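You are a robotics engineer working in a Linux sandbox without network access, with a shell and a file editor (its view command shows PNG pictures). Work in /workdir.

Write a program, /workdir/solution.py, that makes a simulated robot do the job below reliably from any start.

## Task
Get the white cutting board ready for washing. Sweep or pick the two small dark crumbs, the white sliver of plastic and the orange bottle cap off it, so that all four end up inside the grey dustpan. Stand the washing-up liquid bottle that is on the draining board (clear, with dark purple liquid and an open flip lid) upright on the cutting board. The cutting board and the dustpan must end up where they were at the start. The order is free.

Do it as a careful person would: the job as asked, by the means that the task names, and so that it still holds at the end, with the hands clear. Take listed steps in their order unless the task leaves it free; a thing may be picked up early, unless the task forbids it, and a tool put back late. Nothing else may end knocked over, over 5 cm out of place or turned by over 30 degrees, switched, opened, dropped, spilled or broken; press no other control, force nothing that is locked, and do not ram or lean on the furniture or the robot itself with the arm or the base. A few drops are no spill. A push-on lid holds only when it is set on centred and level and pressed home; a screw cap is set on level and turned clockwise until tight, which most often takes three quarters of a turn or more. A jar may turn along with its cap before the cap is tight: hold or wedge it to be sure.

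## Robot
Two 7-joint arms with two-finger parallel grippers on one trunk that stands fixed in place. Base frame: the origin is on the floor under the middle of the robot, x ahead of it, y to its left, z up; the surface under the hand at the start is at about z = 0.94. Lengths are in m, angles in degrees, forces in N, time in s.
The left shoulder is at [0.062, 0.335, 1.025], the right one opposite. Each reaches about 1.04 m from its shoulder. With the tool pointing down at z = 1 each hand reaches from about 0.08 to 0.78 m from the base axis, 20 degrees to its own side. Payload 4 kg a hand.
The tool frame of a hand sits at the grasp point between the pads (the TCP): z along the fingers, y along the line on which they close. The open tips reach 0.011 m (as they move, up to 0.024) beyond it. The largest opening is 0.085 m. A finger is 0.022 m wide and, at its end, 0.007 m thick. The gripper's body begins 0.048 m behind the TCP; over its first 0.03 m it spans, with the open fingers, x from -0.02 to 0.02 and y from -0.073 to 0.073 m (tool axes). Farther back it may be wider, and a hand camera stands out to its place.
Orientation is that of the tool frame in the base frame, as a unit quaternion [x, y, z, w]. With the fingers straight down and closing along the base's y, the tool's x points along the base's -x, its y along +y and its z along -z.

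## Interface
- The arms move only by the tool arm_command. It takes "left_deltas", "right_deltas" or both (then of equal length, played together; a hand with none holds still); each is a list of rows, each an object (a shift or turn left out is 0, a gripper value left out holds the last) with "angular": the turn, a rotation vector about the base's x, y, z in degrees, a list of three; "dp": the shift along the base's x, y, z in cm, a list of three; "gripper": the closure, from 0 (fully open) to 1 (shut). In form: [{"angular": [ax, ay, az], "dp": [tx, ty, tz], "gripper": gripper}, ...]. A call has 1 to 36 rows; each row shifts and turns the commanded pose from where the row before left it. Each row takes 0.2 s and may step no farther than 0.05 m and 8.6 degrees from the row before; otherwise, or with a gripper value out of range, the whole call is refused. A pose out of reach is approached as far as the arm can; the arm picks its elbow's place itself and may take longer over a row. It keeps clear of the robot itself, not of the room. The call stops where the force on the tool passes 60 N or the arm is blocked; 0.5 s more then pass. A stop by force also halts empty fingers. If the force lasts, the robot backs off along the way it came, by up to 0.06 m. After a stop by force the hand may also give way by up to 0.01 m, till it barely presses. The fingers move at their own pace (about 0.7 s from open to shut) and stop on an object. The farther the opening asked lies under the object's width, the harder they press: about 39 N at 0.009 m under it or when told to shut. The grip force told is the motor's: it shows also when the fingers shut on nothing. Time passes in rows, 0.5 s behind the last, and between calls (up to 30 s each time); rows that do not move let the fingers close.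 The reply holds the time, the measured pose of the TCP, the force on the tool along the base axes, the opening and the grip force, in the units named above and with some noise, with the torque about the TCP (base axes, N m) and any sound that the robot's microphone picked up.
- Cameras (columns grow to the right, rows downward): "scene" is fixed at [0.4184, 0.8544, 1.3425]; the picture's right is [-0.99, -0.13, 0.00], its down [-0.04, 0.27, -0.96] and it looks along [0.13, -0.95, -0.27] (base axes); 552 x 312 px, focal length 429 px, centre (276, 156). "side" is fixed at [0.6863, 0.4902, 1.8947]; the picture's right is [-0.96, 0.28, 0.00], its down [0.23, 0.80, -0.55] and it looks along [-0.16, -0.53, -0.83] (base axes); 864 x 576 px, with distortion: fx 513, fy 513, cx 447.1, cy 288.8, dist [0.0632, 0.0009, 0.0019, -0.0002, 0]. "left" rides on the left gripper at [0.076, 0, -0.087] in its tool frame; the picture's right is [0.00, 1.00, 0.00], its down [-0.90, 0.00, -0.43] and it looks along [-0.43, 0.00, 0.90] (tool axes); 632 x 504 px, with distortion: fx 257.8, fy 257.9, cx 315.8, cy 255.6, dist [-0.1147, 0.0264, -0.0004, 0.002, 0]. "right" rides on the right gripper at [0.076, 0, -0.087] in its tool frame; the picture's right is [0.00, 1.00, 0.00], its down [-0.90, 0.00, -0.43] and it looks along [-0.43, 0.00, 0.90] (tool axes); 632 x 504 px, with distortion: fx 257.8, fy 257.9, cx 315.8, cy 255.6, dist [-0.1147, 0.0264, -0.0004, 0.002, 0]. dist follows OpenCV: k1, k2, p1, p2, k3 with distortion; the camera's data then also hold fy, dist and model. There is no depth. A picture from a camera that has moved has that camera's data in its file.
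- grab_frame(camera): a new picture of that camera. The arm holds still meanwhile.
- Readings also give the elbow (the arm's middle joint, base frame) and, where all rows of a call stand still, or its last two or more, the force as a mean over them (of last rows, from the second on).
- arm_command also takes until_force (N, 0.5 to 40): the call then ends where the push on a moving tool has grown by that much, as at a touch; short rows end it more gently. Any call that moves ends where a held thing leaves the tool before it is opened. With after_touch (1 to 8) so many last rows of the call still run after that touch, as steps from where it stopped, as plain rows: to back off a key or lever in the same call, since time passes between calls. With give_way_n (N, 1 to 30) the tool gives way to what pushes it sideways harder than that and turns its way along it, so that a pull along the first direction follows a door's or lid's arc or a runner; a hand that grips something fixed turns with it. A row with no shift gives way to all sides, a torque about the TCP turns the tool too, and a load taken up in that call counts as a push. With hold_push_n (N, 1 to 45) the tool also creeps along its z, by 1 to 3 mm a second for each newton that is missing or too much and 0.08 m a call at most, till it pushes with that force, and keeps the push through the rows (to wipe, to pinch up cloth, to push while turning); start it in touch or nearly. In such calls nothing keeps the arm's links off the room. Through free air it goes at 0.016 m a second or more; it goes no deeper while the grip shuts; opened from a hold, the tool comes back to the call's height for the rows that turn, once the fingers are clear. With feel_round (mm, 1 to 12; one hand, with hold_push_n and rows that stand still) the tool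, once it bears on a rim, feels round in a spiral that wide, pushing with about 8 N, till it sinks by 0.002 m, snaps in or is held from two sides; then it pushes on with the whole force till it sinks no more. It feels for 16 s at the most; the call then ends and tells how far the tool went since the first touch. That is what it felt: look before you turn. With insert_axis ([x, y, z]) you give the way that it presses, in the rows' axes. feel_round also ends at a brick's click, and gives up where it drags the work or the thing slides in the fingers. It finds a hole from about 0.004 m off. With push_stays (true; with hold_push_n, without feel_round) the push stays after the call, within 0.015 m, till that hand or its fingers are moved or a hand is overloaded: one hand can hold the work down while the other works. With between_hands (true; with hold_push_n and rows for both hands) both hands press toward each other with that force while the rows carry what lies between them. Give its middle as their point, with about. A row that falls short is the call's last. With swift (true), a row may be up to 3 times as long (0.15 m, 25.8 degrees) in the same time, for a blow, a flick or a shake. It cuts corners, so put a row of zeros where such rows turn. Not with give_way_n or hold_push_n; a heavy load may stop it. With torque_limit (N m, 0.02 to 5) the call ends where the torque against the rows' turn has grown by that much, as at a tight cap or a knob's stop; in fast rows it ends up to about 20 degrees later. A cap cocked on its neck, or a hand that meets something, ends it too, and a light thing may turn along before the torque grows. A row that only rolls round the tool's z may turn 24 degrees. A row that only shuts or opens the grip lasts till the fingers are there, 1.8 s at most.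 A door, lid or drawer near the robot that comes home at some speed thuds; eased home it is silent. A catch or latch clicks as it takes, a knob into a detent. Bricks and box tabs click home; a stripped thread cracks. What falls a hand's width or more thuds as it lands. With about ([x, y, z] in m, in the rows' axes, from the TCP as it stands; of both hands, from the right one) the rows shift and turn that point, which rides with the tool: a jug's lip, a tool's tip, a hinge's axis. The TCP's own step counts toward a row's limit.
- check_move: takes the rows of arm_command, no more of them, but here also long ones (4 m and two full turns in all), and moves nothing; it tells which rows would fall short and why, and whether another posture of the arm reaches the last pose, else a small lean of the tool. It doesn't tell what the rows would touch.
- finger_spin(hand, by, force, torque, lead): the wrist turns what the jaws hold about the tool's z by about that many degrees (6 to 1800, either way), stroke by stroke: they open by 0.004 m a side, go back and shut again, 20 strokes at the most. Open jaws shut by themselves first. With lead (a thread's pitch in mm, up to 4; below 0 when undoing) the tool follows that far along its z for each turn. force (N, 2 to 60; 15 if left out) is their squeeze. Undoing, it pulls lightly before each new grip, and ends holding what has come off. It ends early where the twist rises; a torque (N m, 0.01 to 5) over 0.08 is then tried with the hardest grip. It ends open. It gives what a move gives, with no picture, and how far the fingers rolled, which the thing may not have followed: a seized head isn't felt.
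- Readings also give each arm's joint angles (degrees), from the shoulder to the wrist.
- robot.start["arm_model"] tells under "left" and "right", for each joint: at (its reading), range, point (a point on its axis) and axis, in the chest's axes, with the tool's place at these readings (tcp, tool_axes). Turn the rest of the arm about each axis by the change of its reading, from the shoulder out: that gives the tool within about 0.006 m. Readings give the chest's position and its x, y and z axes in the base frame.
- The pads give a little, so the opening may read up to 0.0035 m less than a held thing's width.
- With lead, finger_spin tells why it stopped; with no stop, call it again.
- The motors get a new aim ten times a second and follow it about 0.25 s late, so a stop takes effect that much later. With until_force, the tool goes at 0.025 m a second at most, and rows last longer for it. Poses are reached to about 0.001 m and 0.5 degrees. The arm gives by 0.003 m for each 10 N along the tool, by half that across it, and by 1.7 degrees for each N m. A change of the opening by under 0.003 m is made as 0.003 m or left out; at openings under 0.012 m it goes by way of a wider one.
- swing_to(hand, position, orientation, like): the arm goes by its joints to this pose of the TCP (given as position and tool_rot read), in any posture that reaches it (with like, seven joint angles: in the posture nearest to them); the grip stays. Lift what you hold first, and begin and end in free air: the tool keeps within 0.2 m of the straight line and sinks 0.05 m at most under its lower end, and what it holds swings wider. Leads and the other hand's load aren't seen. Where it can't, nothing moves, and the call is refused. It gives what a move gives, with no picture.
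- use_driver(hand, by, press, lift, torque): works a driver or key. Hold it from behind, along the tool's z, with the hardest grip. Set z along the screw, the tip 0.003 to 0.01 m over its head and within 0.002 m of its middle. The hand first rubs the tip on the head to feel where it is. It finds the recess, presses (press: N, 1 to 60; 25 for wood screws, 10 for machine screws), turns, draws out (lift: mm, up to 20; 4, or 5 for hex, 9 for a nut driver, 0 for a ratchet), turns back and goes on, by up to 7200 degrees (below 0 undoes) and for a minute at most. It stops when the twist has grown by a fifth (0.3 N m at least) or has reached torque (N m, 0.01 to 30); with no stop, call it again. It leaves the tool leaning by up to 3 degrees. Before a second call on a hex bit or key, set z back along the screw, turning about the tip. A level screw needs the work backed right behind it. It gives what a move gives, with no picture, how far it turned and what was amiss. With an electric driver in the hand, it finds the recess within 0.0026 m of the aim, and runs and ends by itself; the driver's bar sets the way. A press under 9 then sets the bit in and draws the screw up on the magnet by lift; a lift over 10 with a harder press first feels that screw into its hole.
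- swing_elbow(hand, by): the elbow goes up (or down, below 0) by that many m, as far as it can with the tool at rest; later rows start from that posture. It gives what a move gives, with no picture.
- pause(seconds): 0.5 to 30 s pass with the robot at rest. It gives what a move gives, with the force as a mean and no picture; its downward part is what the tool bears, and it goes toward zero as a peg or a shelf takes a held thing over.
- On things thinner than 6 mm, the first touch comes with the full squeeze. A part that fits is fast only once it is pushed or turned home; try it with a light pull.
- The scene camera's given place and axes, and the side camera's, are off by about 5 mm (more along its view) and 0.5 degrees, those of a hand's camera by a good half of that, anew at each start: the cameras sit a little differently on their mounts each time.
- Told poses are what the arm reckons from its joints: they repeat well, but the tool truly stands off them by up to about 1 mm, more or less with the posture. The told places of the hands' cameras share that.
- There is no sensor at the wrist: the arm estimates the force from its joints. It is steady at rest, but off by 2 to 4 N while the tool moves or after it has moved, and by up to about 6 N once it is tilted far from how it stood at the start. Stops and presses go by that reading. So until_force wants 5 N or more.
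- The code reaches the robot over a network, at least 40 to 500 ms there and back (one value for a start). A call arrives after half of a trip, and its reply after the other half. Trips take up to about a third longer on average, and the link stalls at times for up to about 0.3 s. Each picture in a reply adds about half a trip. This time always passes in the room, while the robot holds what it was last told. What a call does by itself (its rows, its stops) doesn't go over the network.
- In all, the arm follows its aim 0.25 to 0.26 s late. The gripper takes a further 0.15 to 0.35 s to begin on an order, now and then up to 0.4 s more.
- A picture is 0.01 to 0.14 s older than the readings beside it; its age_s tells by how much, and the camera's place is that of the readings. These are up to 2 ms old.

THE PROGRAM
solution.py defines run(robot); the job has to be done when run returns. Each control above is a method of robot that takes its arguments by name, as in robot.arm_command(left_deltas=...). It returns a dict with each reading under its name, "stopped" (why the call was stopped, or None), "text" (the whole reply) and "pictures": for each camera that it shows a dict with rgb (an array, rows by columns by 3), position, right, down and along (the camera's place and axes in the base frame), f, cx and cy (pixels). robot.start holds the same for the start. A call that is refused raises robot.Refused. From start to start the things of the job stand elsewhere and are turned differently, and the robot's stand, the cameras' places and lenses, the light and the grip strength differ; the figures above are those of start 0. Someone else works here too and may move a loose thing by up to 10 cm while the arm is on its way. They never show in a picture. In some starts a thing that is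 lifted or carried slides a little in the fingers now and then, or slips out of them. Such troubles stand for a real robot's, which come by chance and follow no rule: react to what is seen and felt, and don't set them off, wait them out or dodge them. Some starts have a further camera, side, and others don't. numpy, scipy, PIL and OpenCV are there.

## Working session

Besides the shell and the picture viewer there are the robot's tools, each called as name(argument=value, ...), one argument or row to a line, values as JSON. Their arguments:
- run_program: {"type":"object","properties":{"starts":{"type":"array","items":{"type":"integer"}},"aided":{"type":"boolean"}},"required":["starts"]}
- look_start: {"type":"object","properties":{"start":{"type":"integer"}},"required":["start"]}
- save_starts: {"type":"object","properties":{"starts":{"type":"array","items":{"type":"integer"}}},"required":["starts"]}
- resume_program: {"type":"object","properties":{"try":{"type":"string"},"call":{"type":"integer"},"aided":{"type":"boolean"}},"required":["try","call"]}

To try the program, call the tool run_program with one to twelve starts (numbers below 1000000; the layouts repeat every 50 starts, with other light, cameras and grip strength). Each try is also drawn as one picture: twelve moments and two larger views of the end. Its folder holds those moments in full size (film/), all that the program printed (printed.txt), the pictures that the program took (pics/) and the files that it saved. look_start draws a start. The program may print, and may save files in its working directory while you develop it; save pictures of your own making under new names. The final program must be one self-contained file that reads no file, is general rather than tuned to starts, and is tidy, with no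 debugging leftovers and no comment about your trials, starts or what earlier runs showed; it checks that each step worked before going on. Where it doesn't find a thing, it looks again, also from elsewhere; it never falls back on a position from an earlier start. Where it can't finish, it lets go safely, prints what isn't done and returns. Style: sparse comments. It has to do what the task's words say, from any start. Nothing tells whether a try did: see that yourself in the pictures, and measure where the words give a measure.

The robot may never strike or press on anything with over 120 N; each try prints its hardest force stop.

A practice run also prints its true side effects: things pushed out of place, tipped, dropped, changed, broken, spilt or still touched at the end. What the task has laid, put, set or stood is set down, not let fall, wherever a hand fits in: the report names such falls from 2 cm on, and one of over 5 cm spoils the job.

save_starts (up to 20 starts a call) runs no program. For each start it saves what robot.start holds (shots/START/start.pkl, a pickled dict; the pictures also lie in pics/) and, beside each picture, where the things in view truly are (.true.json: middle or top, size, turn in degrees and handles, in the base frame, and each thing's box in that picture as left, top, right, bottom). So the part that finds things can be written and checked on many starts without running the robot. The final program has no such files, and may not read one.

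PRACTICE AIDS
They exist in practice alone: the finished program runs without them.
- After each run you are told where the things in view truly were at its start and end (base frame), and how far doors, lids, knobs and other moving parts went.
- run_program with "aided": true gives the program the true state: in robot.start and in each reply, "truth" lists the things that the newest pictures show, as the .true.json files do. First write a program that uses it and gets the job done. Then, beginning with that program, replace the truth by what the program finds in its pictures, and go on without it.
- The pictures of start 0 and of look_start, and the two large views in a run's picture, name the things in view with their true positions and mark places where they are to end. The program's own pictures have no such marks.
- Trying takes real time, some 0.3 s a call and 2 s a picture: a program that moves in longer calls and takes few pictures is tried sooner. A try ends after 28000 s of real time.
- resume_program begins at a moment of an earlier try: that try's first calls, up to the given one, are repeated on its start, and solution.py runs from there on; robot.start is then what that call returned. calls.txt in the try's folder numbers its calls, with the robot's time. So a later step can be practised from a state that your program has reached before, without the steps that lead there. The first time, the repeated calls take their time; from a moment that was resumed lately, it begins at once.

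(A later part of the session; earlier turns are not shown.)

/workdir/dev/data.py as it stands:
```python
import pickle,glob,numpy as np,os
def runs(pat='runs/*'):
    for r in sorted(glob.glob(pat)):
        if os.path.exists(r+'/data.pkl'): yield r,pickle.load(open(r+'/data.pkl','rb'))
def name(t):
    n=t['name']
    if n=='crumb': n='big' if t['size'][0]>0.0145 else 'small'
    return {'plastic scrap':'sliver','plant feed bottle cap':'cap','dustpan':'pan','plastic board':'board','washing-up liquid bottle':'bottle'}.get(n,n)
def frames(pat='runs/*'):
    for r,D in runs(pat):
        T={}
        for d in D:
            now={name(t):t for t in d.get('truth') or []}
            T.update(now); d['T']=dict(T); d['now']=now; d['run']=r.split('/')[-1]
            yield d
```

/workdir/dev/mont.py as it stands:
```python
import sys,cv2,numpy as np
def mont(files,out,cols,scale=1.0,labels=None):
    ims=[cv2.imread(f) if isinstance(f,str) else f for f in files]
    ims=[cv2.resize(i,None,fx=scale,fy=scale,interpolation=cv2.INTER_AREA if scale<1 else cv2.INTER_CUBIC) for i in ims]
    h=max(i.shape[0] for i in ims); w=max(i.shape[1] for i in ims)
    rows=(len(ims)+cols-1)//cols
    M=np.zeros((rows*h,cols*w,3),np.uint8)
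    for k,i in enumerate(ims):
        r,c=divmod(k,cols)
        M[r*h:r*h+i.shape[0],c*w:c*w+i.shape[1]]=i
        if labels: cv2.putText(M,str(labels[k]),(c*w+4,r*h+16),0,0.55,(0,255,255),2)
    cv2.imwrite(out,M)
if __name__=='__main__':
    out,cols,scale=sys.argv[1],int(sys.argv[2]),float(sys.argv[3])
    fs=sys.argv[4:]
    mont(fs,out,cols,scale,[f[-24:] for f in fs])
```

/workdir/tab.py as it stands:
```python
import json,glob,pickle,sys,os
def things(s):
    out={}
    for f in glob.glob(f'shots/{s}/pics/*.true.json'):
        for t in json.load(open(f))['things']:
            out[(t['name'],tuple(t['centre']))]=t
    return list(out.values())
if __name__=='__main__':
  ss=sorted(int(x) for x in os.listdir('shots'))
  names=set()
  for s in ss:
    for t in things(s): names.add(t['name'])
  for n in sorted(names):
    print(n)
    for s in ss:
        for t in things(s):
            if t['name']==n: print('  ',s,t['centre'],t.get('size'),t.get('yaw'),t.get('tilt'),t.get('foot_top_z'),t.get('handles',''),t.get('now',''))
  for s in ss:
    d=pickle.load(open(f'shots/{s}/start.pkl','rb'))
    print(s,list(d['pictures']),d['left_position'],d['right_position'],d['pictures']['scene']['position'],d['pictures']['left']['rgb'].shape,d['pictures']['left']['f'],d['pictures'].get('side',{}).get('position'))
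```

View /workdir/dev/m1.png

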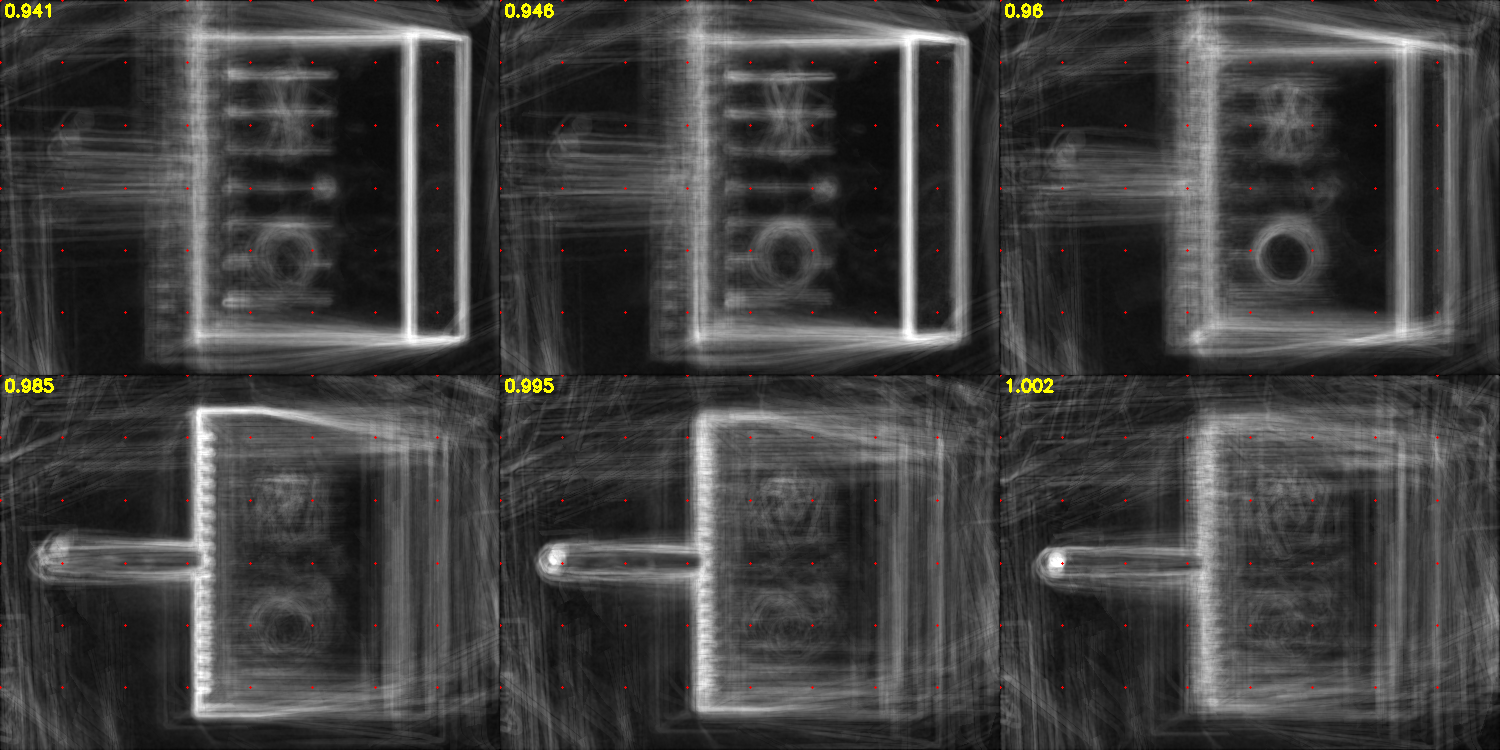

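```bash
cd /workdir && mkdir -p src && cat > src/a_head.py <<'E'
"""Clears the cutting board into the dustpan and stands the washing-up liquid bottle on it."""
from collections import namedtuple

import cv2
import numpy as np
from scipy import ndimage
from scipy.optimize import minimize
from scipy.spatial.transform import Rotation

COUNTER_Z = 0.94
BOARD_Z = COUNTER_Z + 0.011
PAN_Z = COUNTER_Z + 0.003
BOARD_HALF = np.array([0.15, 0.11])
FULL_OPENING = 0.085
SHOULDERS = {'left': np.array([0.062, 0.335, 1.025]), 'right': np.array([0.062, -0.335, 1.025])}


def heading(degrees):
    return np.array([np.cos(np.radians(degrees)), np.sin(np.radians(degrees))])


def bearing(vector):
    return np.degrees(np.arctan2(vector[1], vector[0]))


def distance(a, b):
    return float(np.linalg.norm(np.asarray(a)[:2] - np.asarray(b)[:2]))


def at(xy, z):
    return np.array([xy[0], xy[1], z])


def tip_reach(opening):
    """How far the finger tips stand out beyond the TCP."""
    return float(np.interp(opening, [0, 0.035, 0.05, 0.065, 0.085], [0.024, 0.023, 0.0205, 0.0175, 0.011]))


class Place(namedtuple('Place', 'xy yaw score')):
    """Where a thing lies, with its own axes u (along yaw) and v."""

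    @property
    def axes(self):
        return np.array([heading(self.yaw), heading(self.yaw + 90)])

    def local(self, xy):
        return (np.asarray(xy)[..., :2] - self.xy) @ self.axes.T

    def world(self, uv):
        return self.xy + np.asarray(uv) @ self.axes


E
cat > src/b_view.py <<'E'
# ---------------------------------------------------------------- pictures

class View:
    """A picture with its camera; for a hand camera, the part behind the gripper is masked."""

    def __init__(self, picture, opening=None):
        self.rgb = np.asarray(picture['rgb'], np.float32)
        self.origin = np.array(picture['position'], float)
        self.axes = np.array([picture['right'], picture['down'], picture['along']], float)
        self.focal = np.array([picture['f'], picture.get('fy', picture['f'])])
        self.centre = np.array([picture['cx'], picture['cy']])
        self.dist = np.array(picture.get('dist', np.zeros(5)), float)
        self.free = np.ones(self.rgb.shape[:2], np.float32)
        if opening is not None:
            rows, cols = np.indices(self.free.shape)
            x, y = (cols - self.centre[0]) / self.focal[0], (rows - self.centre[1]) / self.focal[1]
            between = (np.abs(x) < opening / 0.27 - 0.012) & (y < 0.55)
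            beside = y < 0.1 + 0.6 * (np.abs(x) - opening / 0.2 - 0.14)
            self.free[:] = (y < 0.1) | between | beside

    def project(self, points):
        q = (points - self.origin) @ self.axes.T
        depth = np.maximum(q[..., 2], 1e-3)
        x, y = np.clip(q[..., 0] / depth, -3, 3), np.clip(q[..., 1] / depth, -3, 3)
        k1, k2, p1, p2, k3 = self.dist
        r2 = x * x + y * y
        radial = 1 + r2 * (k1 + r2 * (k2 + r2 * k3))
        col = x * radial + 2 * p1 * x * y + p2 * (r2 + 2 * x * x)
        row = y * radial + p1 * (r2 + 2 * y * y) + 2 * p2 * x * y
        return np.stack([col, row], -1) * self.focal + self.centre

    def rays(self, pixels):
        scaled = (np.asarray(pixels, float) - self.centre) / self.focal
        flat = cv2.undistortPoints(scaled.reshape(-1, 1, 2), np.eye(3), self.dist).reshape(-1, 2)
        return np.c_[flat, np.ones(len(flat))] @ self.axes

    def sample(self, image, points):
        pixels = self.project(points).astype(np.float32)
        return cv2.remap(image, pixels[..., 0], pixels[..., 1], cv2.INTER_LINEAR)

    def sees(self, point):
        return self.sample(self.free, np.reshape(point, (1, 1, 3)))[0, 0] > 0.99

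    def rescale(self, xy, z_from, z_to):
        """Follows the line of sight through a point to another height."""
        ratio = (self.origin[2] - z_to) / (self.origin[2] - z_from)
        return self.origin[:2] + (xy - self.origin[:2]) * ratio


class TopView:
    """A picture laid onto a level plane; rows run along x and columns along y."""

    def __init__(self, view, centre, half, z, step):
        n = int(round(half / step))
        self.step, self.z = step, z
        self.corner = np.asarray(centre[:2]) - n * step
        self.xy = self.corner + np.moveaxis(np.indices((2 * n + 1, 2 * n + 1)), 0, -1) * step
        points = np.dstack([self.xy, np.full(self.xy.shape[:2], z)])
        pixels_per_step = step * view.focal[0] / np.linalg.norm(view.origin - at(centre, z))
        self.rgb = view.sample(cv2.GaussianBlur(view.rgb, (0, 0), max(0.6, 0.4 * pixels_per_step)), points)
        self.seen = cv2.erode(view.sample(view.free, points), np.ones((5, 5))) > 0.99
        self.log = np.log(self.rgb + 8)
        self.light = self.log.mean(2)


def outline(*strokes, spacing):
    """Edge points (u, v, z, normal, signed) along strokes (from, to, signed); signed ones are darker on their left."""
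    points = []
    for start, end, signed in strokes:
        start, end = np.array(start), np.array(end)
        count = max(1, round(distance(start, end) / spacing))
        for share in (np.arange(count) + 0.5) / count:
            points.append([*(start + share * (end - start)), bearing(end - start) - 90, signed])
    return np.array(points)


def match_outline(view, model, centre, reach, yaws, step, faint=0.03, stride=1):
    """Slides an edge model over the picture; gives its best place for each yaw, the best first."""
    n = int(round(reach / step / stride)) * stride
    half = n * step + np.hypot(model[:, 0], model[:, 1]).max() + 2 * step
    heights = np.round(model[:, 2] / (2 * step)) * 2 * step if step > 0.002 else model[:, 2]
    layers = {}
    for z in np.unique(heights):
        top = TopView(view, centre, half, model[heights == z, 2].mean(), step)
        slope = (cv2.Sobel(top.light, -1, 0, 1) + 1j * cv2.Sobel(top.light, -1, 1, 0)) / 8
        size = np.abs(slope) + 1e-6
        weight = top.seen * size ** 2 / (size ** 2 + faint ** 2)
        fields = [weight * (slope / size) ** 2, weight * slope / size]
        layers[z] = [ndimage.gaussian_filter(f.astype(np.complex64), 0.8) for f in fields]
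    middle = top.light.shape[0] // 2
    places = []
    for yaw in yaws:
        cells = np.round(Place(0, yaw, 0).world(model[:, :2]) / step).astype(int) + middle
        total = 0
        for (row, col), z, (normal, signed) in zip(cells, heights, model[:, 3:]):
            window = layers[z][int(signed)][row - n:row + n + 1:stride, col - n:col + n + 1:stride]
            total = total + window * np.complex64(np.exp(-1j * (2 - signed) * np.radians(normal + yaw)))
        best = np.unravel_index(np.argmax(total.real), total.shape)
        xy = np.asarray(centre[:2]) + (np.array(best) * stride - n) * step
        places.append(Place(xy, yaw, float(total.real[best]) / len(model)))
    return sorted(places, key=lambda place: -place.score)


def find_outline(view, model, centre, reach, yaws):
    rough = []
    for place in match_outline(view, model, centre, reach, yaws, 0.004):
        if all(distance(place.xy, other.xy) > 0.02 or abs(place.yaw - other.yaw) > 7 for other in rough):
            rough.append(place)
    fine = [match_outline(view, model, place.xy, 0.009, place.yaw + np.arange(-3, 3.1), 0.0015)[0]
            for place in rough[:3]]
    return max(fine, key=lambda place: place.score)


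# ---------------------------------------------------------------- board and dustpan

HOLE_U, HOLE_HALF = 0.123, np.array([0.01, 0.04])
PAN_BACK, PAN_LIP, PAN_MOUTH, PAN_SIDE, PAN_HANDLE, PAN_WALL = -0.043, 0.127, 0.171, 0.121, -0.17, 0.046


def board_model():
    (u, v), z = BOARD_HALF, BOARD_Z
    sides = [((-u + 0.01, s * v, z), (u - 0.01, s * v, z), 0) for s in (-1, 1)]
    ends = [((s * u, -v + 0.01, z), (s * u, v - 0.01, z), 0) for s in (-1, 1)]
    hole = [((HOLE_U + s * 0.009, -0.024, z), (HOLE_U + s * 0.009, 0.024, z), 0) for s in (-1, 1)]
    return outline(*sides, *ends, *hole, spacing=0.012)


def pan_model():
    low, mid, high, v = PAN_Z - 0.001, PAN_Z + 0.02, COUNTER_Z + PAN_WALL, PAN_SIDE
    lip = outline(((PAN_MOUTH, -v, low), (PAN_MOUTH, v, low), 1),
                  ((PAN_LIP, v, low), (PAN_LIP, -v, low), 1), spacing=0.01)
    strokes = [((PAN_BACK, -v, high), (PAN_BACK, v, high), 0)]
    for s in (-1, 1):
        strokes += [((PAN_BACK, s * v, high), (0.015, s * v, high), 0),
                    ((0.08, s * v, mid), (0.115, s * v, mid), 0),
                    ((0.02, s * v, low), (PAN_MOUTH, s * v, low), 0),
                    ((-0.15, s * 0.012, high), (-0.05, s * 0.012, high), 0)]
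    return np.vstack([lip, outline(*strokes, spacing=0.014)])


BOARD_MODEL, PAN_MODEL = board_model(), pan_model()


E
cat > dev/v1.py <<'E'
import sys,time; sys.path.insert(0,'dev')
from data import *
exec(open('src/a_head.py').read()+open('src/b_view.py').read())
def view(d): return View(d['pic'],d['read'].get(d['cam']+'_width'))
def dang(a,b,m=360): return (a-b+m/2)%m-m/2
if __name__=='__main__':
  for d in frames():
    if d['tag'] in('pansurvey','pansurvey2'):
        t0=time.time(); p=find_outline(view(d),PAN_MODEL,(0.6,-0.35),0.26,np.arange(0,360,4)); t=d['T']['pan']
        print('pan',d['run'],d['tag'],np.round((p.xy-t['centre'][:2])*1000),dang(p.yaw,t['yaw']),round(p.score,2),round(time.time()-t0,1))
    if d['tag'] in('board','lsurvey'):
        t0=time.time(); p=find_outline(view(d),BOARD_MODEL,(0.5,0.03),0.2,np.arange(0,360,4)); t=d['T']['board']
        print('board',d['run'],d['tag'],np.round((p.xy-t['centre'][:2])*1000),dang(p.yaw,t['yaw']),round(p.score,2),round(time.time()-t0,1))
E
python dev/v1.py | sort
```

```text
board 004_start0 board [4. 0.] 0.0 0.59 0.2
board 004_start0 lsurvey [-1.  6.] 0.0 0.77 0.2
board 007_start1 board [3. 1.] 0.0 0.38 0.2
board 007_start1 lsurvey [-5. -6.] 0.0 0.71 0.2
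board 007_start14 board [-4.  0.] 0.0 0.53 0.1
board 007_start14 lsurvey [ 1. -2.] 0.0 0.88 0.1
board 007_start29 board [-1. -2.] 0.0 0.58 0.2
board 007_start29 lsurvey [2. 3.] 0.0 0.74 0.1
board 007_start5 board [-2.  0.] 0.0 0.62 0.1
board 007_start5 lsurvey [-3.  2.] 0.0 0.86 0.2
board 008_start11 board [ 3. -2.] 0.0 0.49 0.2
board 008_start11 lsurvey [-6. -5.] 0.0 0.79 0.2
board 008_start13 board [0. 1.] 0.0 0.58 0.1
board 008_start13 lsurvey [-8.  2.] 0.0 0.82 0.1
board 008_start17 board [ 2. -1.] 0.0 0.41 0.2
board 008_start17 lsurvey [ -2. -12.] 0.0 0.6 0.1
board 008_start19 board [-4. -2.] 0.0 0.41 0.1
board 008_start19 lsurvey [-4. -6.] 0.0 0.79 0.1
board 008_start2 board [ 3. -4.] 0.0 0.42 0.2
board 008_start2 lsurvey [ 3. -4.] 0.0 0.76 0.2
board 008_start22 board [-2. -2.] 0.0 0.57 0.1
board 008_start22 lsurvey [-1.  4.] 0.0 0.78 0.1
board 008_start26 board [ 1. -2.] 0.0 0.6 0.2
board 008_start26 lsurvey [-5. -2.] 0.0 0.88 0.2
board 008_start7 board [-1.  1.] 0.0 0.39 0.1
board 008_start7 lsurvey [ -5. -10.] 0.0 0.68 0.1
board 009_start17 lsurvey [ -2. -12.] 0.0 0.59 0.2
board 009_start2 lsurvey [ 3. -4.] 0.0 0.76 0.2
board 009_start7 lsurvey [ -5. -10.] 0.0 0.68 0.2
pan 004_start0 pansurvey [3. 0.] -1.0 0.78 0.4
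pan 004_start0 pansurvey2 [4. 0.] -1.0 0.65 0.3
pan 007_start1 pansurvey [-3. -5.] 0.0 0.67 0.3
pan 007_start1 pansurvey2 [-4. -2.] 1.0 0.57 0.3
pan 007_start14 pansurvey [-2. -0.] 0.0 0.8 0.3
pan 007_start14 pansurvey2 [-2. -0.] 0.0 0.72 0.3
pan 007_start29 pansurvey [-1. -1.] 0.0 0.62 0.4
pan 007_start29 pansurvey2 [ 5. -3.] 0.0 0.48 0.4
pan 007_start5 pansurvey [-2.  1.] 0.0 0.63 0.3
pan 007_start5 pansurvey2 [-3. -1.] 0.0 0.66 0.3
pan 008_start11 pansurvey [ 5. -2.] 0.0 0.71 0.3
pan 008_start11 pansurvey2 [ 5. -2.] 0.0 0.66 0.3
pan 008_start13 pansurvey [-0.  2.] -1.0 0.73 0.3
pan 008_start13 pansurvey2 [-0.  2.] -1.0 0.63 0.3
pan 008_start17 pansurvey [-3. -4.] 0.0 0.64 0.3
pan 008_start17 pansurvey2 [-4. -4.] 0.0 0.46 0.3
pan 008_start19 pansurvey [ 0. -1.] 0.0 0.68 0.3
pan 008_start19 pansurvey2 [ 0. -3.] 0.0 0.6 0.3
pan 008_start2 pansurvey [ 8. -4.] 0.0 0.64 0.3
pan 008_start2 pansurvey2 [10. -5.] 0.0 0.59 0.3
pan 008_start22 pansurvey [-3. -3.] 0.0 0.75 0.3
pan 008_start22 pansurvey2 [-3. -3.] 0.0 0.75 0.3
pan 008_start26 pansurvey [ 3. -5.] 0.0 0.65 0.4
pan 008_start26 pansurvey2 [ 4. -7.] 0.0 0.57 0.4
pan 008_start7 pansurvey [-3. -6.] 1.0 0.73 0.3
pan 008_start7 pansurvey2 [-4. -5.] 0.0 0.63 0.3
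pan 009_start17 pansurvey2 [-4. -4.] 0.0 0.44 0.4
pan 009_start2 pansurvey2 [10. -5.] 0.0 0.58 0.4
pan 009_start7 pansurvey2 [-4. -7.] 0.0 0.62 0.4
```

```bash
cd /workdir && cat > dev/v2.py <<'E'
from v1 import *
from mont import mont
out=[];lab=[]
for d in frames():
    if d['tag']=='board' and len(out)<36:
        v=view(d); t=d['T']['sliver']; top=TopView(v,np.array(t['centre'][:2])+[0,0.01],0.075,0.958,0.001)
        rgb=np.clip(top.rgb[:,:,::-1],0,255).astype(np.uint8)
        L=top.light-ndimage.median_filter(top.light,41); Y=top.log[...,:2].mean(2)-top.log[...,2]; Y=cv2.GaussianBlur(Y,(0,0),1.5); Y=Y-np.median(Y)
        g=lambda a,k: cv2.cvtColor(np.clip(128+a*k,0,255).astype(np.uint8),cv2.COLOR_GRAY2BGR)
        out+=[rgb,g(L,600),g(Y,1500)]; lab+=[d['run'][4:],'','']
mont(out,'dev/m1.png',9,1.1,lab)
E
python dev/v2.py
```

```text
(no output)
```

View /workdir/dev/m1.png

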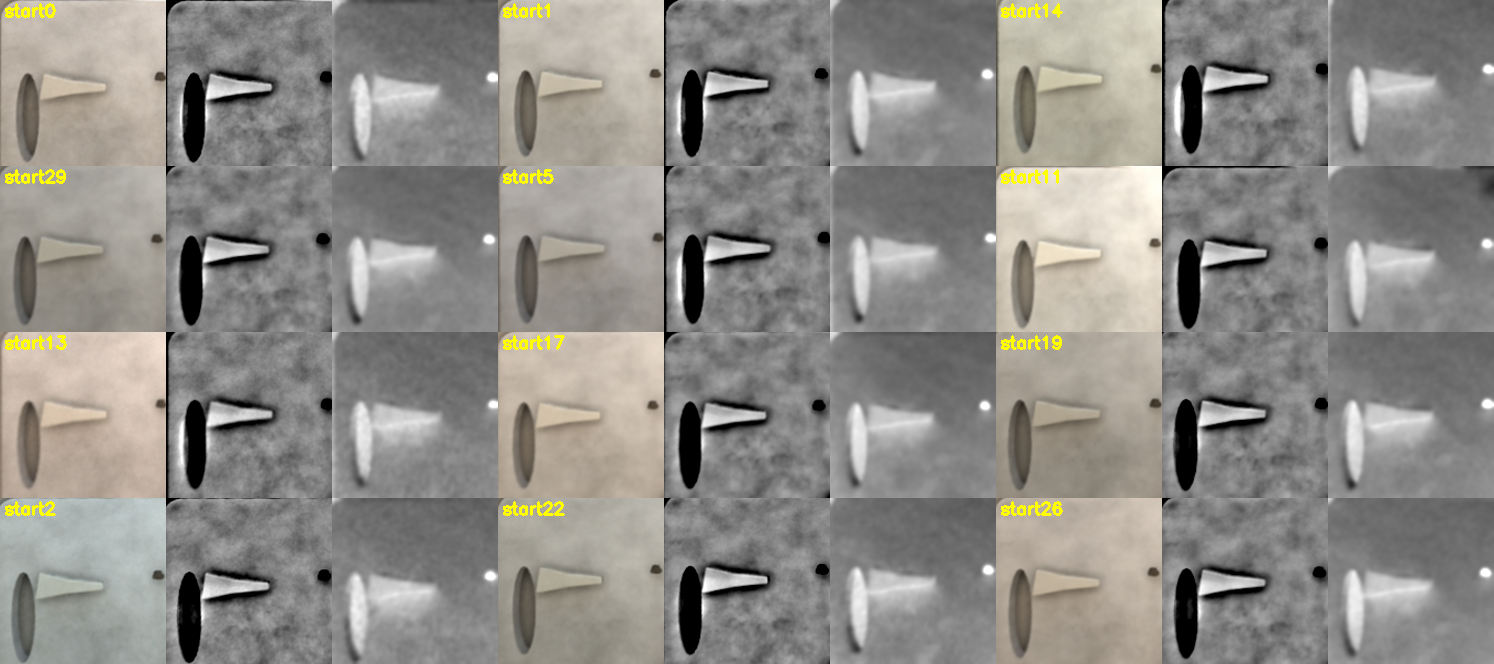

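```bash
cd /workdir && cat > src/c_items.py <<'E'
# ---------------------------------------------------------------- litter

Item = namedtuple('Item', 'kind xy yaw width score')  # yaw and width: the line to close the fingers on
HEIGHTS = {'cap': 0.024, 'sliver': 0.009, 'crumb': 0.006}


def disc(cells):
    return cv2.getStructuringElement(cv2.MORPH_ELLIPSE, (int(cells) | 1,) * 2)


def blobs(mask):
    labels, count = ndimage.label(mask)
    return [labels == i + 1 for i, size in enumerate(np.bincount(labels.ravel())[1:]) if size > 8]


def spread(points):
    """Middle, long axis, length and breadth of a patch of points."""
    sizes, axes = np.linalg.eigh(np.cov(points.T))
    return points.mean(0), bearing(axes[:, 1]), 4 * np.sqrt(sizes[1]), 4 * np.sqrt(max(sizes[0], 0))


def orange(top):
    red, green, blue = np.moveaxis(top.log, 2, 0)
    cast = np.median((red - green)[top.seen]) if top.seen.any() else 0
    return top.seen & (red - green - cast > 0.3) & (red - blue - cast > 0.5) & (top.rgb[..., 0] > 50)


def find_caps(view, centre, half, floor):
    top = TopView(view, centre, half + 0.04, floor + HEIGHTS['cap'] / 2, 0.0015)
    found = []
    for blob in blobs(cv2.morphologyEx(orange(top).astype(np.uint8), cv2.MORPH_OPEN, disc(5))):
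        xy, yaw, length, breadth = spread(top.xy[blob])
        if 0.02 < breadth < 0.06 and 0.032 < length < 0.085:
            whole = top.seen[ndimage.binary_dilation(blob, iterations=2)].mean()
            found.append(Item('cap', xy, None, 0.042, float(whole)))
    return found


def find_slivers(view, centre, half, floor):
    z = floor + HEIGHTS['sliver'] - 0.001
    corners = [(-0.03, 0.0115), (0, 0.0065), (0.029, 0.0035), (0.029, -0.0035), (0, -0.0065), (-0.03, -0.0115)]
    model = outline(*[((*a, z), (*b, z), 1) for a, b in zip(corners, np.roll(corners, -1, 0))], spacing=0.004)
    rough = match_outline(view, model, centre, half, np.arange(0, 360, 6), 0.0015, faint=0.015)[0]
    fine = match_outline(view, model, rough.xy, 0.004, rough.yaw + np.arange(-6, 7, 2), 0.001, faint=0.01)[0]
    return [Item('sliver', fine.xy, fine.yaw + 90, 0.02, fine.score)] if fine.score > 0.0 else []


def find_crumbs(view, centre, half, floor):
    step = 0.0007 if half < 0.1 else 0.001
    top = TopView(view, centre, half + 0.02, floor + HEIGHTS['crumb'] / 2, step)
    bright = np.exp(top.light)
    around = cv2.morphologyEx(bright, cv2.MORPH_CLOSE, disc(0.026 / step))
    darkness = 1 - bright / around
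    clear = top.seen & ~ndimage.binary_dilation(orange(top), iterations=2)
    peaks = cv2.morphologyEx(darkness * clear, cv2.MORPH_OPEN, disc(0.004 / step))
    found = []
    while peaks.max() > 0.22 and len(found) < 12:
        peak = np.unravel_index(np.argmax(peaks), peaks.shape)
        labels, _ = ndimage.label(peaks > 0.62 * peaks[peak])
        blob = labels == labels[peak]
        depth = peaks[peak]
        grown = cv2.dilate(blob.astype(np.uint8), disc(0.008 / step)) > 0
        ring = grown & (cv2.dilate(blob.astype(np.uint8), disc(0.004 / step)) == 0)
        peaks[grown] = 0
        xy, yaw, length, breadth = spread(top.xy[blob])
        if 0.007 < length < 0.026 and max(0.005, 0.4 * length) < breadth and top.seen[grown].all():
            contrast = 1 - np.median(bright[blob]) / np.percentile(bright[ring], 20)
            found.append(Item('crumb', xy, yaw, length, float(contrast)))
    return found


FINDERS = {'cap': find_caps, 'sliver': find_slivers, 'crumb': find_crumbs}


E
cat > dev/v3.py <<'E'
from v1 import *
exec(open('src/c_items.py').read())
import collections
R=collections.defaultdict(list)
def foot(t): return t['foot_top_z'][0]
for d in frames():
    tag=d['tag']
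    if d['cam']!='right' or not tag.startswith(('board','pre ','pansurvey2','overpan')): continue
    v=view(d); T=d['T']
    if tag=='board': c,half,z=T['board']['centre'],0.17,BOARD_Z
    elif tag.startswith('pre '): c,half,z=d['read']['right_position'],0.05,BOARD_Z
    else:
        P=Place(np.array(T['pan']['centre'][:2]),T['pan']['yaw'],0); c,half,z=P.world([0.05,0]),0.14,PAN_Z
    for kind,names in [('cap',['cap']),('sliver',['sliver']),('crumb',['big','small'])]:
        t0=time.time(); F=FINDERS[kind](v,np.array(c[:2]),half,z); R['time',kind,half].append(time.time()-t0)
        used=set()
        for n in names:
            t=T[n]; tc=np.array(t['centre'])
            if abs(foot(t)-z)>0.005 or np.abs(tc[:2]-c[:2]).max()>half or not v.sees(tc): continue
            near=[i for i,f in enumerate(F) if distance(f.xy,tc)<0.014]
            if not near: print('MISS',d['run'],tag,n); continue
            f=F[near[0]]; used.add(near[0])
            R['hit',tag.split()[0],n].append([*(f.xy-tc[:2])*1000,0 if f.yaw is None else dang(f.yaw-(90 if kind=='sliver' else 0),t['yaw'],180),f.width*1000,f.score])
        for i,f in enumerate(F):
            if i not in used and min(distance(f.xy,T[n]['centre']) for n in names)>0.02:
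                R['fp',tag.split()[0],kind].append((round(f.score,2),d['run'][4:],tag[-8:],tuple(np.round((P.local(f.xy) if z==PAN_Z else f.xy-T['board']['centre'][:2])*1000).tolist())))
np.set_printoptions(precision=2,suppress=True,linewidth=200)
for k in sorted(R,key=str):
    a=R[k]
    if k[0]=='hit': a=np.array(a); print(k,len(a),'mean',a.mean(0),'sd',a.std(0),'min',a.min(0),'max',a.max(0))
    elif k[0]=='fp': print(k,len(a),sorted(a)[::-1][:4])
    else: print(k,np.mean(a).round(2))
E
python dev/v3.py
```

```text
MISS 007_start14 overpan crumb_big sliver
MISS 007_start29 overpan crumb_small cap
MISS 008_start11 overpan crumb_big cap
MISS 008_start11 overpan crumb_big sliver
MISS 008_start17 pansurvey2 sliver
MISS 008_start17 pansurvey2 big
MISS 008_start2 overpan crumb_small big
MISS 008_start26 overpan crumb_small big
MISS 008_start7 overpan crumb_big sliver
('fp', 'board', 'crumb') 5 [(0.43, 'start11', 'board', (36.0, -186.0)), (0.19, 'start26', 'board', (-28.0, -126.0)), (0.1, 'start14', 'board', (-60.0, -173.0)), (0.07, 'start5', 'board', (-122.0, 181.0))]
('fp', 'overpan', 'crumb') 406 [(0.4, 'start19', 'ic scrap', (131.0, -114.0)), (0.38, 'start7', 'ttle cap', (123.0, 116.0)), (0.38, 'start22', 'ttle cap', (126.0, 116.0)), (0.38, 'start19', 'ttle cap', (129.0, 118.0))]
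('fp', 'overpan', 'sliver') 38 [(0.76, 'start14', 'rumb_big', (111.0, -126.0)), (0.74, 'start29', 'ttle cap', (-84.0, 3.0)), (0.74, 'start26', 'mb_small', (-71.0, -13.0)), (0.73, 'start17', 'ic scrap', (-91.0, -3.0))]
('fp', 'pansurvey2', 'crumb') 90 [(0.52, 'start2', 'nsurvey2', (-135.0, -51.0)), (0.45, 'start2', 'nsurvey2', (-135.0, -50.0)), (0.39, 'start26', 'nsurvey2', (-138.0, -48.0)), (0.39, 'start0', 'nsurvey2', (-147.0, 24.0))]
('fp', 'pansurvey2', 'sliver') 4 [(0.65, 'start17', 'nsurvey2', (4.0, 78.0)), (0.62, 'start2', 'nsurvey2', (-115.0, -36.0)), (0.6, 'start17', 'nsurvey2', (-29.0, -112.0)), (0.55, 'start7', 'nsurvey2', (-4.0, 115.0))]
('fp', 'pre', 'crumb') 14 [(0.23, 'start26', 'ic scrap', (-33.0, -121.0)), (0.22, 'start5', 'ic scrap', (-31.0, -119.0)), (0.22, 'start22', 'ic scrap', (-31.0, -119.0)), (0.22, 'start1', 'ic scrap', (-32.0, -121.0))]
('fp', 'pre', 'sliver') 42 [(0.65, 'start14', 'ttle cap', (91.0, 22.0)), (0.64, 'start14', 'ttle cap', (92.0, 24.0)), (0.64, 'start14', 'ttle cap', (91.0, 24.0)), (0.62, 'start5', 'ttle cap', (95.0, 24.0))]
('hit', 'board', 'big') 13 mean [ -0.5   -1.45 -20.8   14.86   0.68] sd [2.46 2.26 2.04 0.55 0.01] min [ -4.42  -6.5  -24.73  13.51   0.66] max [  3.74   1.34 -17.91  15.48   0.69]
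('hit', 'board', 'cap') 13 mean [ 2.27 -1.14  0.   42.    1.  ] sd [3.28 1.84 0.   0.   0.  ] min [-2.65 -5.48  0.   42.    1.  ] max [ 8.81  1.2   0.   42.    1.  ]
('hit', 'board', 'sliver') 13 mean [ 0.23  0.62  0.   20.    0.8 ] sd [2.35 1.64 0.   0.   0.05] min [-3.5  -2.5   0.   20.    0.69] max [ 4.    3.5   0.   20.    0.87]
('hit', 'board', 'small') 13 mean [ 0.1  -1.43 -5.28  9.94  0.56] sd [2.37 1.63 6.25 0.45 0.01] min [ -4.24  -5.   -21.8    9.3    0.52] max [ 3.83  1.    0.   10.53  0.57]
('hit', 'overpan', 'big') 8 mean [ -1.83  -0.32 -22.04  15.18   0.5 ] sd [1.95 1.55 3.01 0.44 0.01] min [ -4.63  -2.95 -28.46  14.52   0.48] max [  2.05   1.79 -18.6   15.84   0.52]
('hit', 'overpan', 'cap') 31 mean [ 0.16 -1.59  0.   42.    0.99] sd [3.46 2.39 0.   0.   0.03] min [-6.96 -5.35  0.   42.    0.9 ] max [ 7.42  6.57  0.   42.    1.  ]
('hit', 'overpan', 'sliver') 15 mean [ 0.05  0.72 -0.27 20.    0.89] sd [2.04 2.06 0.57 0.   0.04] min [-3.38 -3.77 -1.   20.    0.8 ] max [ 3.86  3.87  1.   20.    0.95]
('hit', 'pansurvey2', 'big') 12 mean [ -0.12  -1.63 -31.69  14.6    0.45] sd [4.09 1.87 6.7  0.57 0.05] min [ -5.53  -4.47 -46.27  13.54   0.35] max [  8.77   1.65 -19.73  15.78   0.52]
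('hit', 'pansurvey2', 'cap') 13 mean [ 3.19 -2.6   0.   42.    1.  ] sd [3.87 1.65 0.   0.   0.  ] min [-2.09 -5.15  0.   42.    1.  ] max [10.78  0.33  0.   42.    1.  ]
('hit', 'pansurvey2', 'sliver') 12 mean [ 0.48 -0.05 -1.67 20.    0.95] sd [4.35 1.92 0.85 0.   0.01] min [-5.6  -2.77 -3.   20.    0.93] max [ 9.86  3.32  0.   20.    0.96]
('hit', 'pansurvey2', 'small') 13 mean [ -1.5   -2.07 -12.35  10.11   0.28] sd [ 2.89  1.77 61.12  0.77  0.09] min [ -6.44  -4.1  -86.78   8.3   -0.01] max [ 3.06  2.   82.25 11.38  0.37]
('hit', 'pre', 'big') 13 mean [ -0.84  -1.29 -25.41  15.31   0.65] sd [2.71 1.3  0.85 0.39 0.01] min [ -5.26  -4.71 -26.67  14.46   0.64] max [  3.35   0.44 -23.77  15.91   0.67]
('hit', 'pre', 'cap') 15 mean [ 2.95 -1.07  0.   42.    1.  ] sd [3.04 1.38 0.   0.   0.  ] min [-1.09 -4.61  0.   42.    1.  ] max [ 8.87  0.79  0.   42.    1.  ]
('hit', 'pre', 'sliver') 13 mean [-1.46  1.3  -0.31 20.    0.77] sd [1.68 2.46 0.72 0.   0.05] min [-4.9  -2.6  -2.   20.    0.66] max [ 1.2   6.    0.   20.    0.83]
('hit', 'pre', 'small') 13 mean [-0.02 -1.47 -8.   10.35  0.54] sd [2.54 1.79 8.37 0.34 0.01] min [ -4.46  -5.58 -24.59   9.71   0.51] max [ 4.67  1.02  6.32 10.89  0.56]
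('time', 'cap', 0.05) 0.0
('time', 'cap', 0.14) 0.01
('time', 'cap', 0.17) 0.01
('time', 'crumb', 0.05) 0.01
('time', 'crumb', 0.14) 0.03
('time', 'crumb', 0.17) 0.04
('time', 'sliver', 0.05) 0.03
('time', 'sliver', 0.14) 0.07
('time', 'sliver', 0.17) 0.1<string>:18: RuntimeWarning: Degrees of freedom <= 0 for slice
numpy/lib/_function_base_impl.py:2914: RuntimeWarning: divide by zero encountered in divide
  c *= np.true_divide(1, fact)
numpy/lib/_function_base_impl.py:2914: RuntimeWarning: invalid value encountered in multiply
  c *= np.true_divide(1, fact)
```

```bash
cd /workdir && cat > dev/v4.py <<'E'
from v1 import *
from mont import mont
out=[];lab=[]
for d in frames():
    if d['run'] in('008_start7','008_start13','008_start19','007_start29','008_start26') and d['tag'] in('lsurvey','high','above','pre','gripped'):
        out.append(np.ascontiguousarray(d['pic']['rgb'][:440,:,::-1])); lab.append(d['run'][4:]+' '+d['cam'][0]+' '+d['tag'])
mont(out,'dev/m1.png',5,0.5,lab)
E
python dev/v4.py; python - <<'E'
import sys; sys.path.insert(0,'/workdir')
from tab import *
import numpy as np
for s in range(30):
    T={t['name']:t for t in things(s)}
    b=T.get('washing-up liquid bottle'); bd=T['plastic board']
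    if b: print(s,b['centre'][:2],np.round(np.subtract(b['centre'],bd['centre'])[:2],2),end=' | ')
E
```

```text
0 [0.76, 0.306] [0.31 0.28] | 1 [0.716, 0.248] [0.17 0.17] | 2 [0.688, 0.196] [0.19 0.17] | 3 [0.641, 0.294] [0.19 0.26] | 4 [0.753, 0.243] [0.3  0.21] | 5 [0.382, 0.318] [-0.12  0.29] | 6 [0.63, 0.199] [0.13 0.22] | 7 [0.815, 0.275] [0.26 0.2 ] | 8 [0.581, 0.275] [0.08 0.3 ] | 9 [0.737, 0.148] [0.29 0.12] | 10 [0.65, 0.293] [0.15 0.26] | 11 [0.802, 0.171] [0.25 0.19] | 12 [0.601, 0.244] [0.1  0.21] | 13 [0.732, 0.317] [0.23 0.24] | 14 [0.854, 0.218] [0.35 0.19] | 15 [0.664, 0.248] [0.16 0.27] | 16 [0.69, 0.252] [0.19 0.22] | 17 [0.765, 0.237] [0.21 0.26] | 18 [0.816, 0.189] [0.32 0.16] | 19 [0.457, 0.253] [-0.04  0.22] | 20 [0.745, 0.264] [0.3  0.23] | 21 [0.436, 0.323] [-0.06  0.29] | 22 [0.618, 0.153] [0.17 0.12] | 23 [0.715, 0.196] [0.16 0.17] | 24 [0.752, 0.316] [0.2  0.29] | 25 [0.693, 0.34] [0.19 0.31] | 26 [0.771, 0.34] [0.27 0.31] | 27 [0.792, 0.223] [0.29 0.14] | 28 [0.782, 0.216] [0.33 0.19] | 29 [0.85, 0.155] [0.3  0.12] | 
```

View /workdir/dev/m1.png

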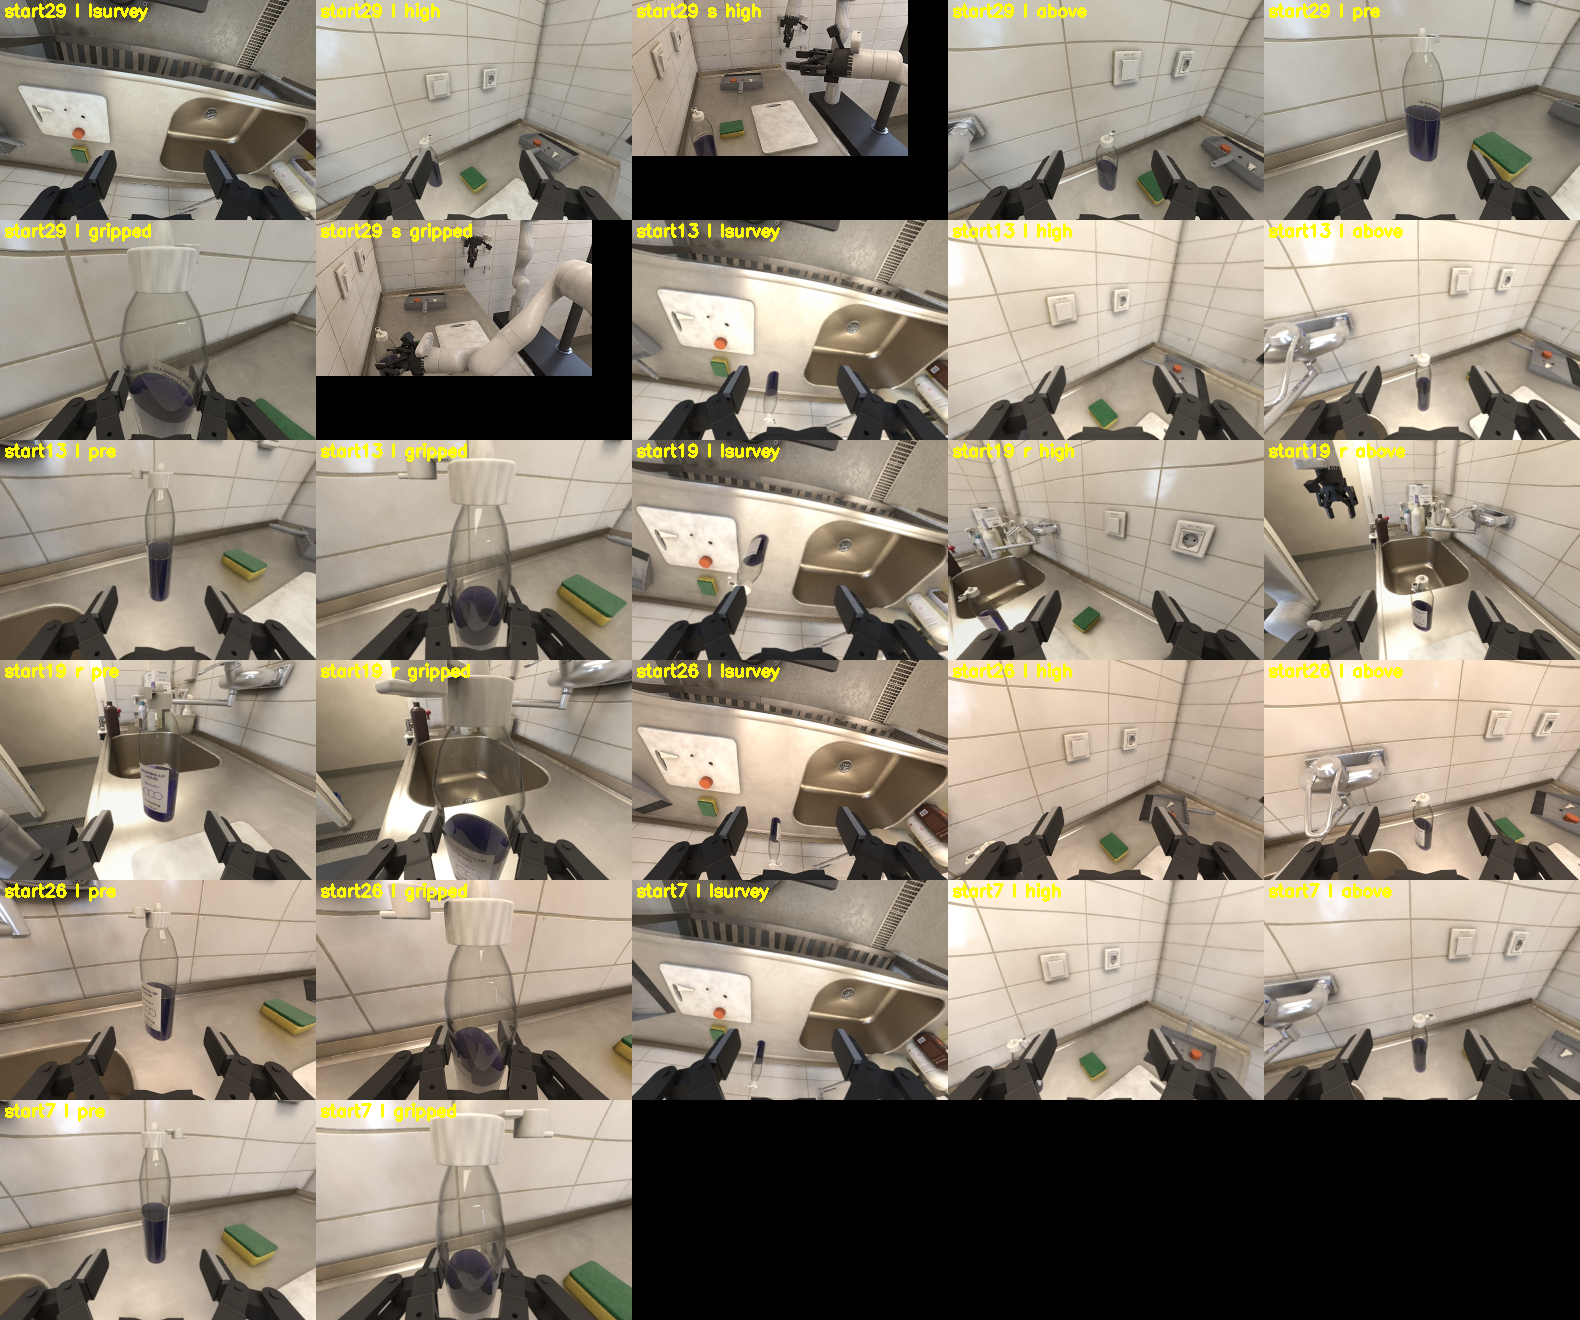

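```bash
cd /workdir && cat > dev/v5.py <<'E'
from v1 import *
from mont import mont
# unwrap the bottle's near surface with the true pose
out=[];lab=[]
for d in frames():
    if d['tag']=='pre' and d['cam']!='scene':
        v=view(d); t=d['T']['bottle']; P=Place(np.array(t['centre'][:2]),t['yaw'],0)
        A,Z=np.meshgrid(np.radians(np.arange(0,360,1.0)),0.94+np.arange(0.14,-0.01,-0.001))
        xy=P.world(np.stack([0.033*np.cos(A),0.0215*np.sin(A)],-1)); n=np.stack([np.cos(A)/0.033,np.sin(A)/0.0215],-1)@P.axes
        im=v.sample(v.rgb,np.dstack([xy,Z])); im[((v.origin[:2]-xy)*n).sum(-1)<0]=0
        im=np.ascontiguousarray(im[:,:,::-1]).astype(np.uint8)
        for z in (0,0.05,0.1): im[int(round((0.14-z)*1000)),::6]=(0,0,255)
        for a in (90,180,270): im[::6,a]=(0,0,255)
        out.append(im); lab.append(d['run'][4:])
        px=v.project(at(t['centre'],0.99)).astype(int); c=np.median(v.rgb[px[1]+25:px[1]+32,px[0]-3:px[0]+4].reshape(-1,3),0); m=np.median(v.rgb[:280].reshape(-1,3),0)
        print(d['run'],c,m,np.round(np.log((c+8)/(c[1]+8))-np.log((m+8)/(m[1]+8)),2))
mont(out,'dev/m1.png',4,1.0,lab)
E
python dev/v5.py
```

```text
007_start1 [27. 21. 48.] [174. 162. 147.] [0.12 0.   0.75]
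007_start14 [42. 37. 48.] [183. 174. 162.] [0.06 0.   0.29]
007_start29 [62. 58. 65.] [183. 178. 167.] [0.03 0.   0.16]
007_start5 [184. 187. 195.] [161. 153. 140.] [-0.06  0.    0.12]
008_start11 [203. 188. 173.] [202. 186. 169.] [-0.01  0.    0.01]
008_start13 [42. 38. 46.] [167. 160. 149.] [0.04 0.   0.23]
008_start17 [59. 54. 63.] [151. 145. 133.] [0.04 0.   0.22]
008_start19 [165. 155. 141.] [159. 148. 131.] [-0.01  0.    0.03]
008_start2 [66. 60. 69.] [190. 180. 169.] [0.03 0.   0.18]
008_start22 [164. 154. 143.] [183. 173. 162.] [ 0.01  0.   -0.01]
008_start26 [184. 166. 146.] [180. 163. 146.] [ 0.    0.   -0.02]
008_start7 [25. 23. 38.] [196. 184. 171.] [0.   0.   0.46]
009_start17 [57. 51. 62.] [150. 144. 133.] [0.06 0.   0.25]
009_start2 [69. 64. 73.] [197. 187. 176.] [0.02 0.   0.18]
009_start7 [24. 22. 37.] [191. 179. 166.] [0.   0.   0.48]
```

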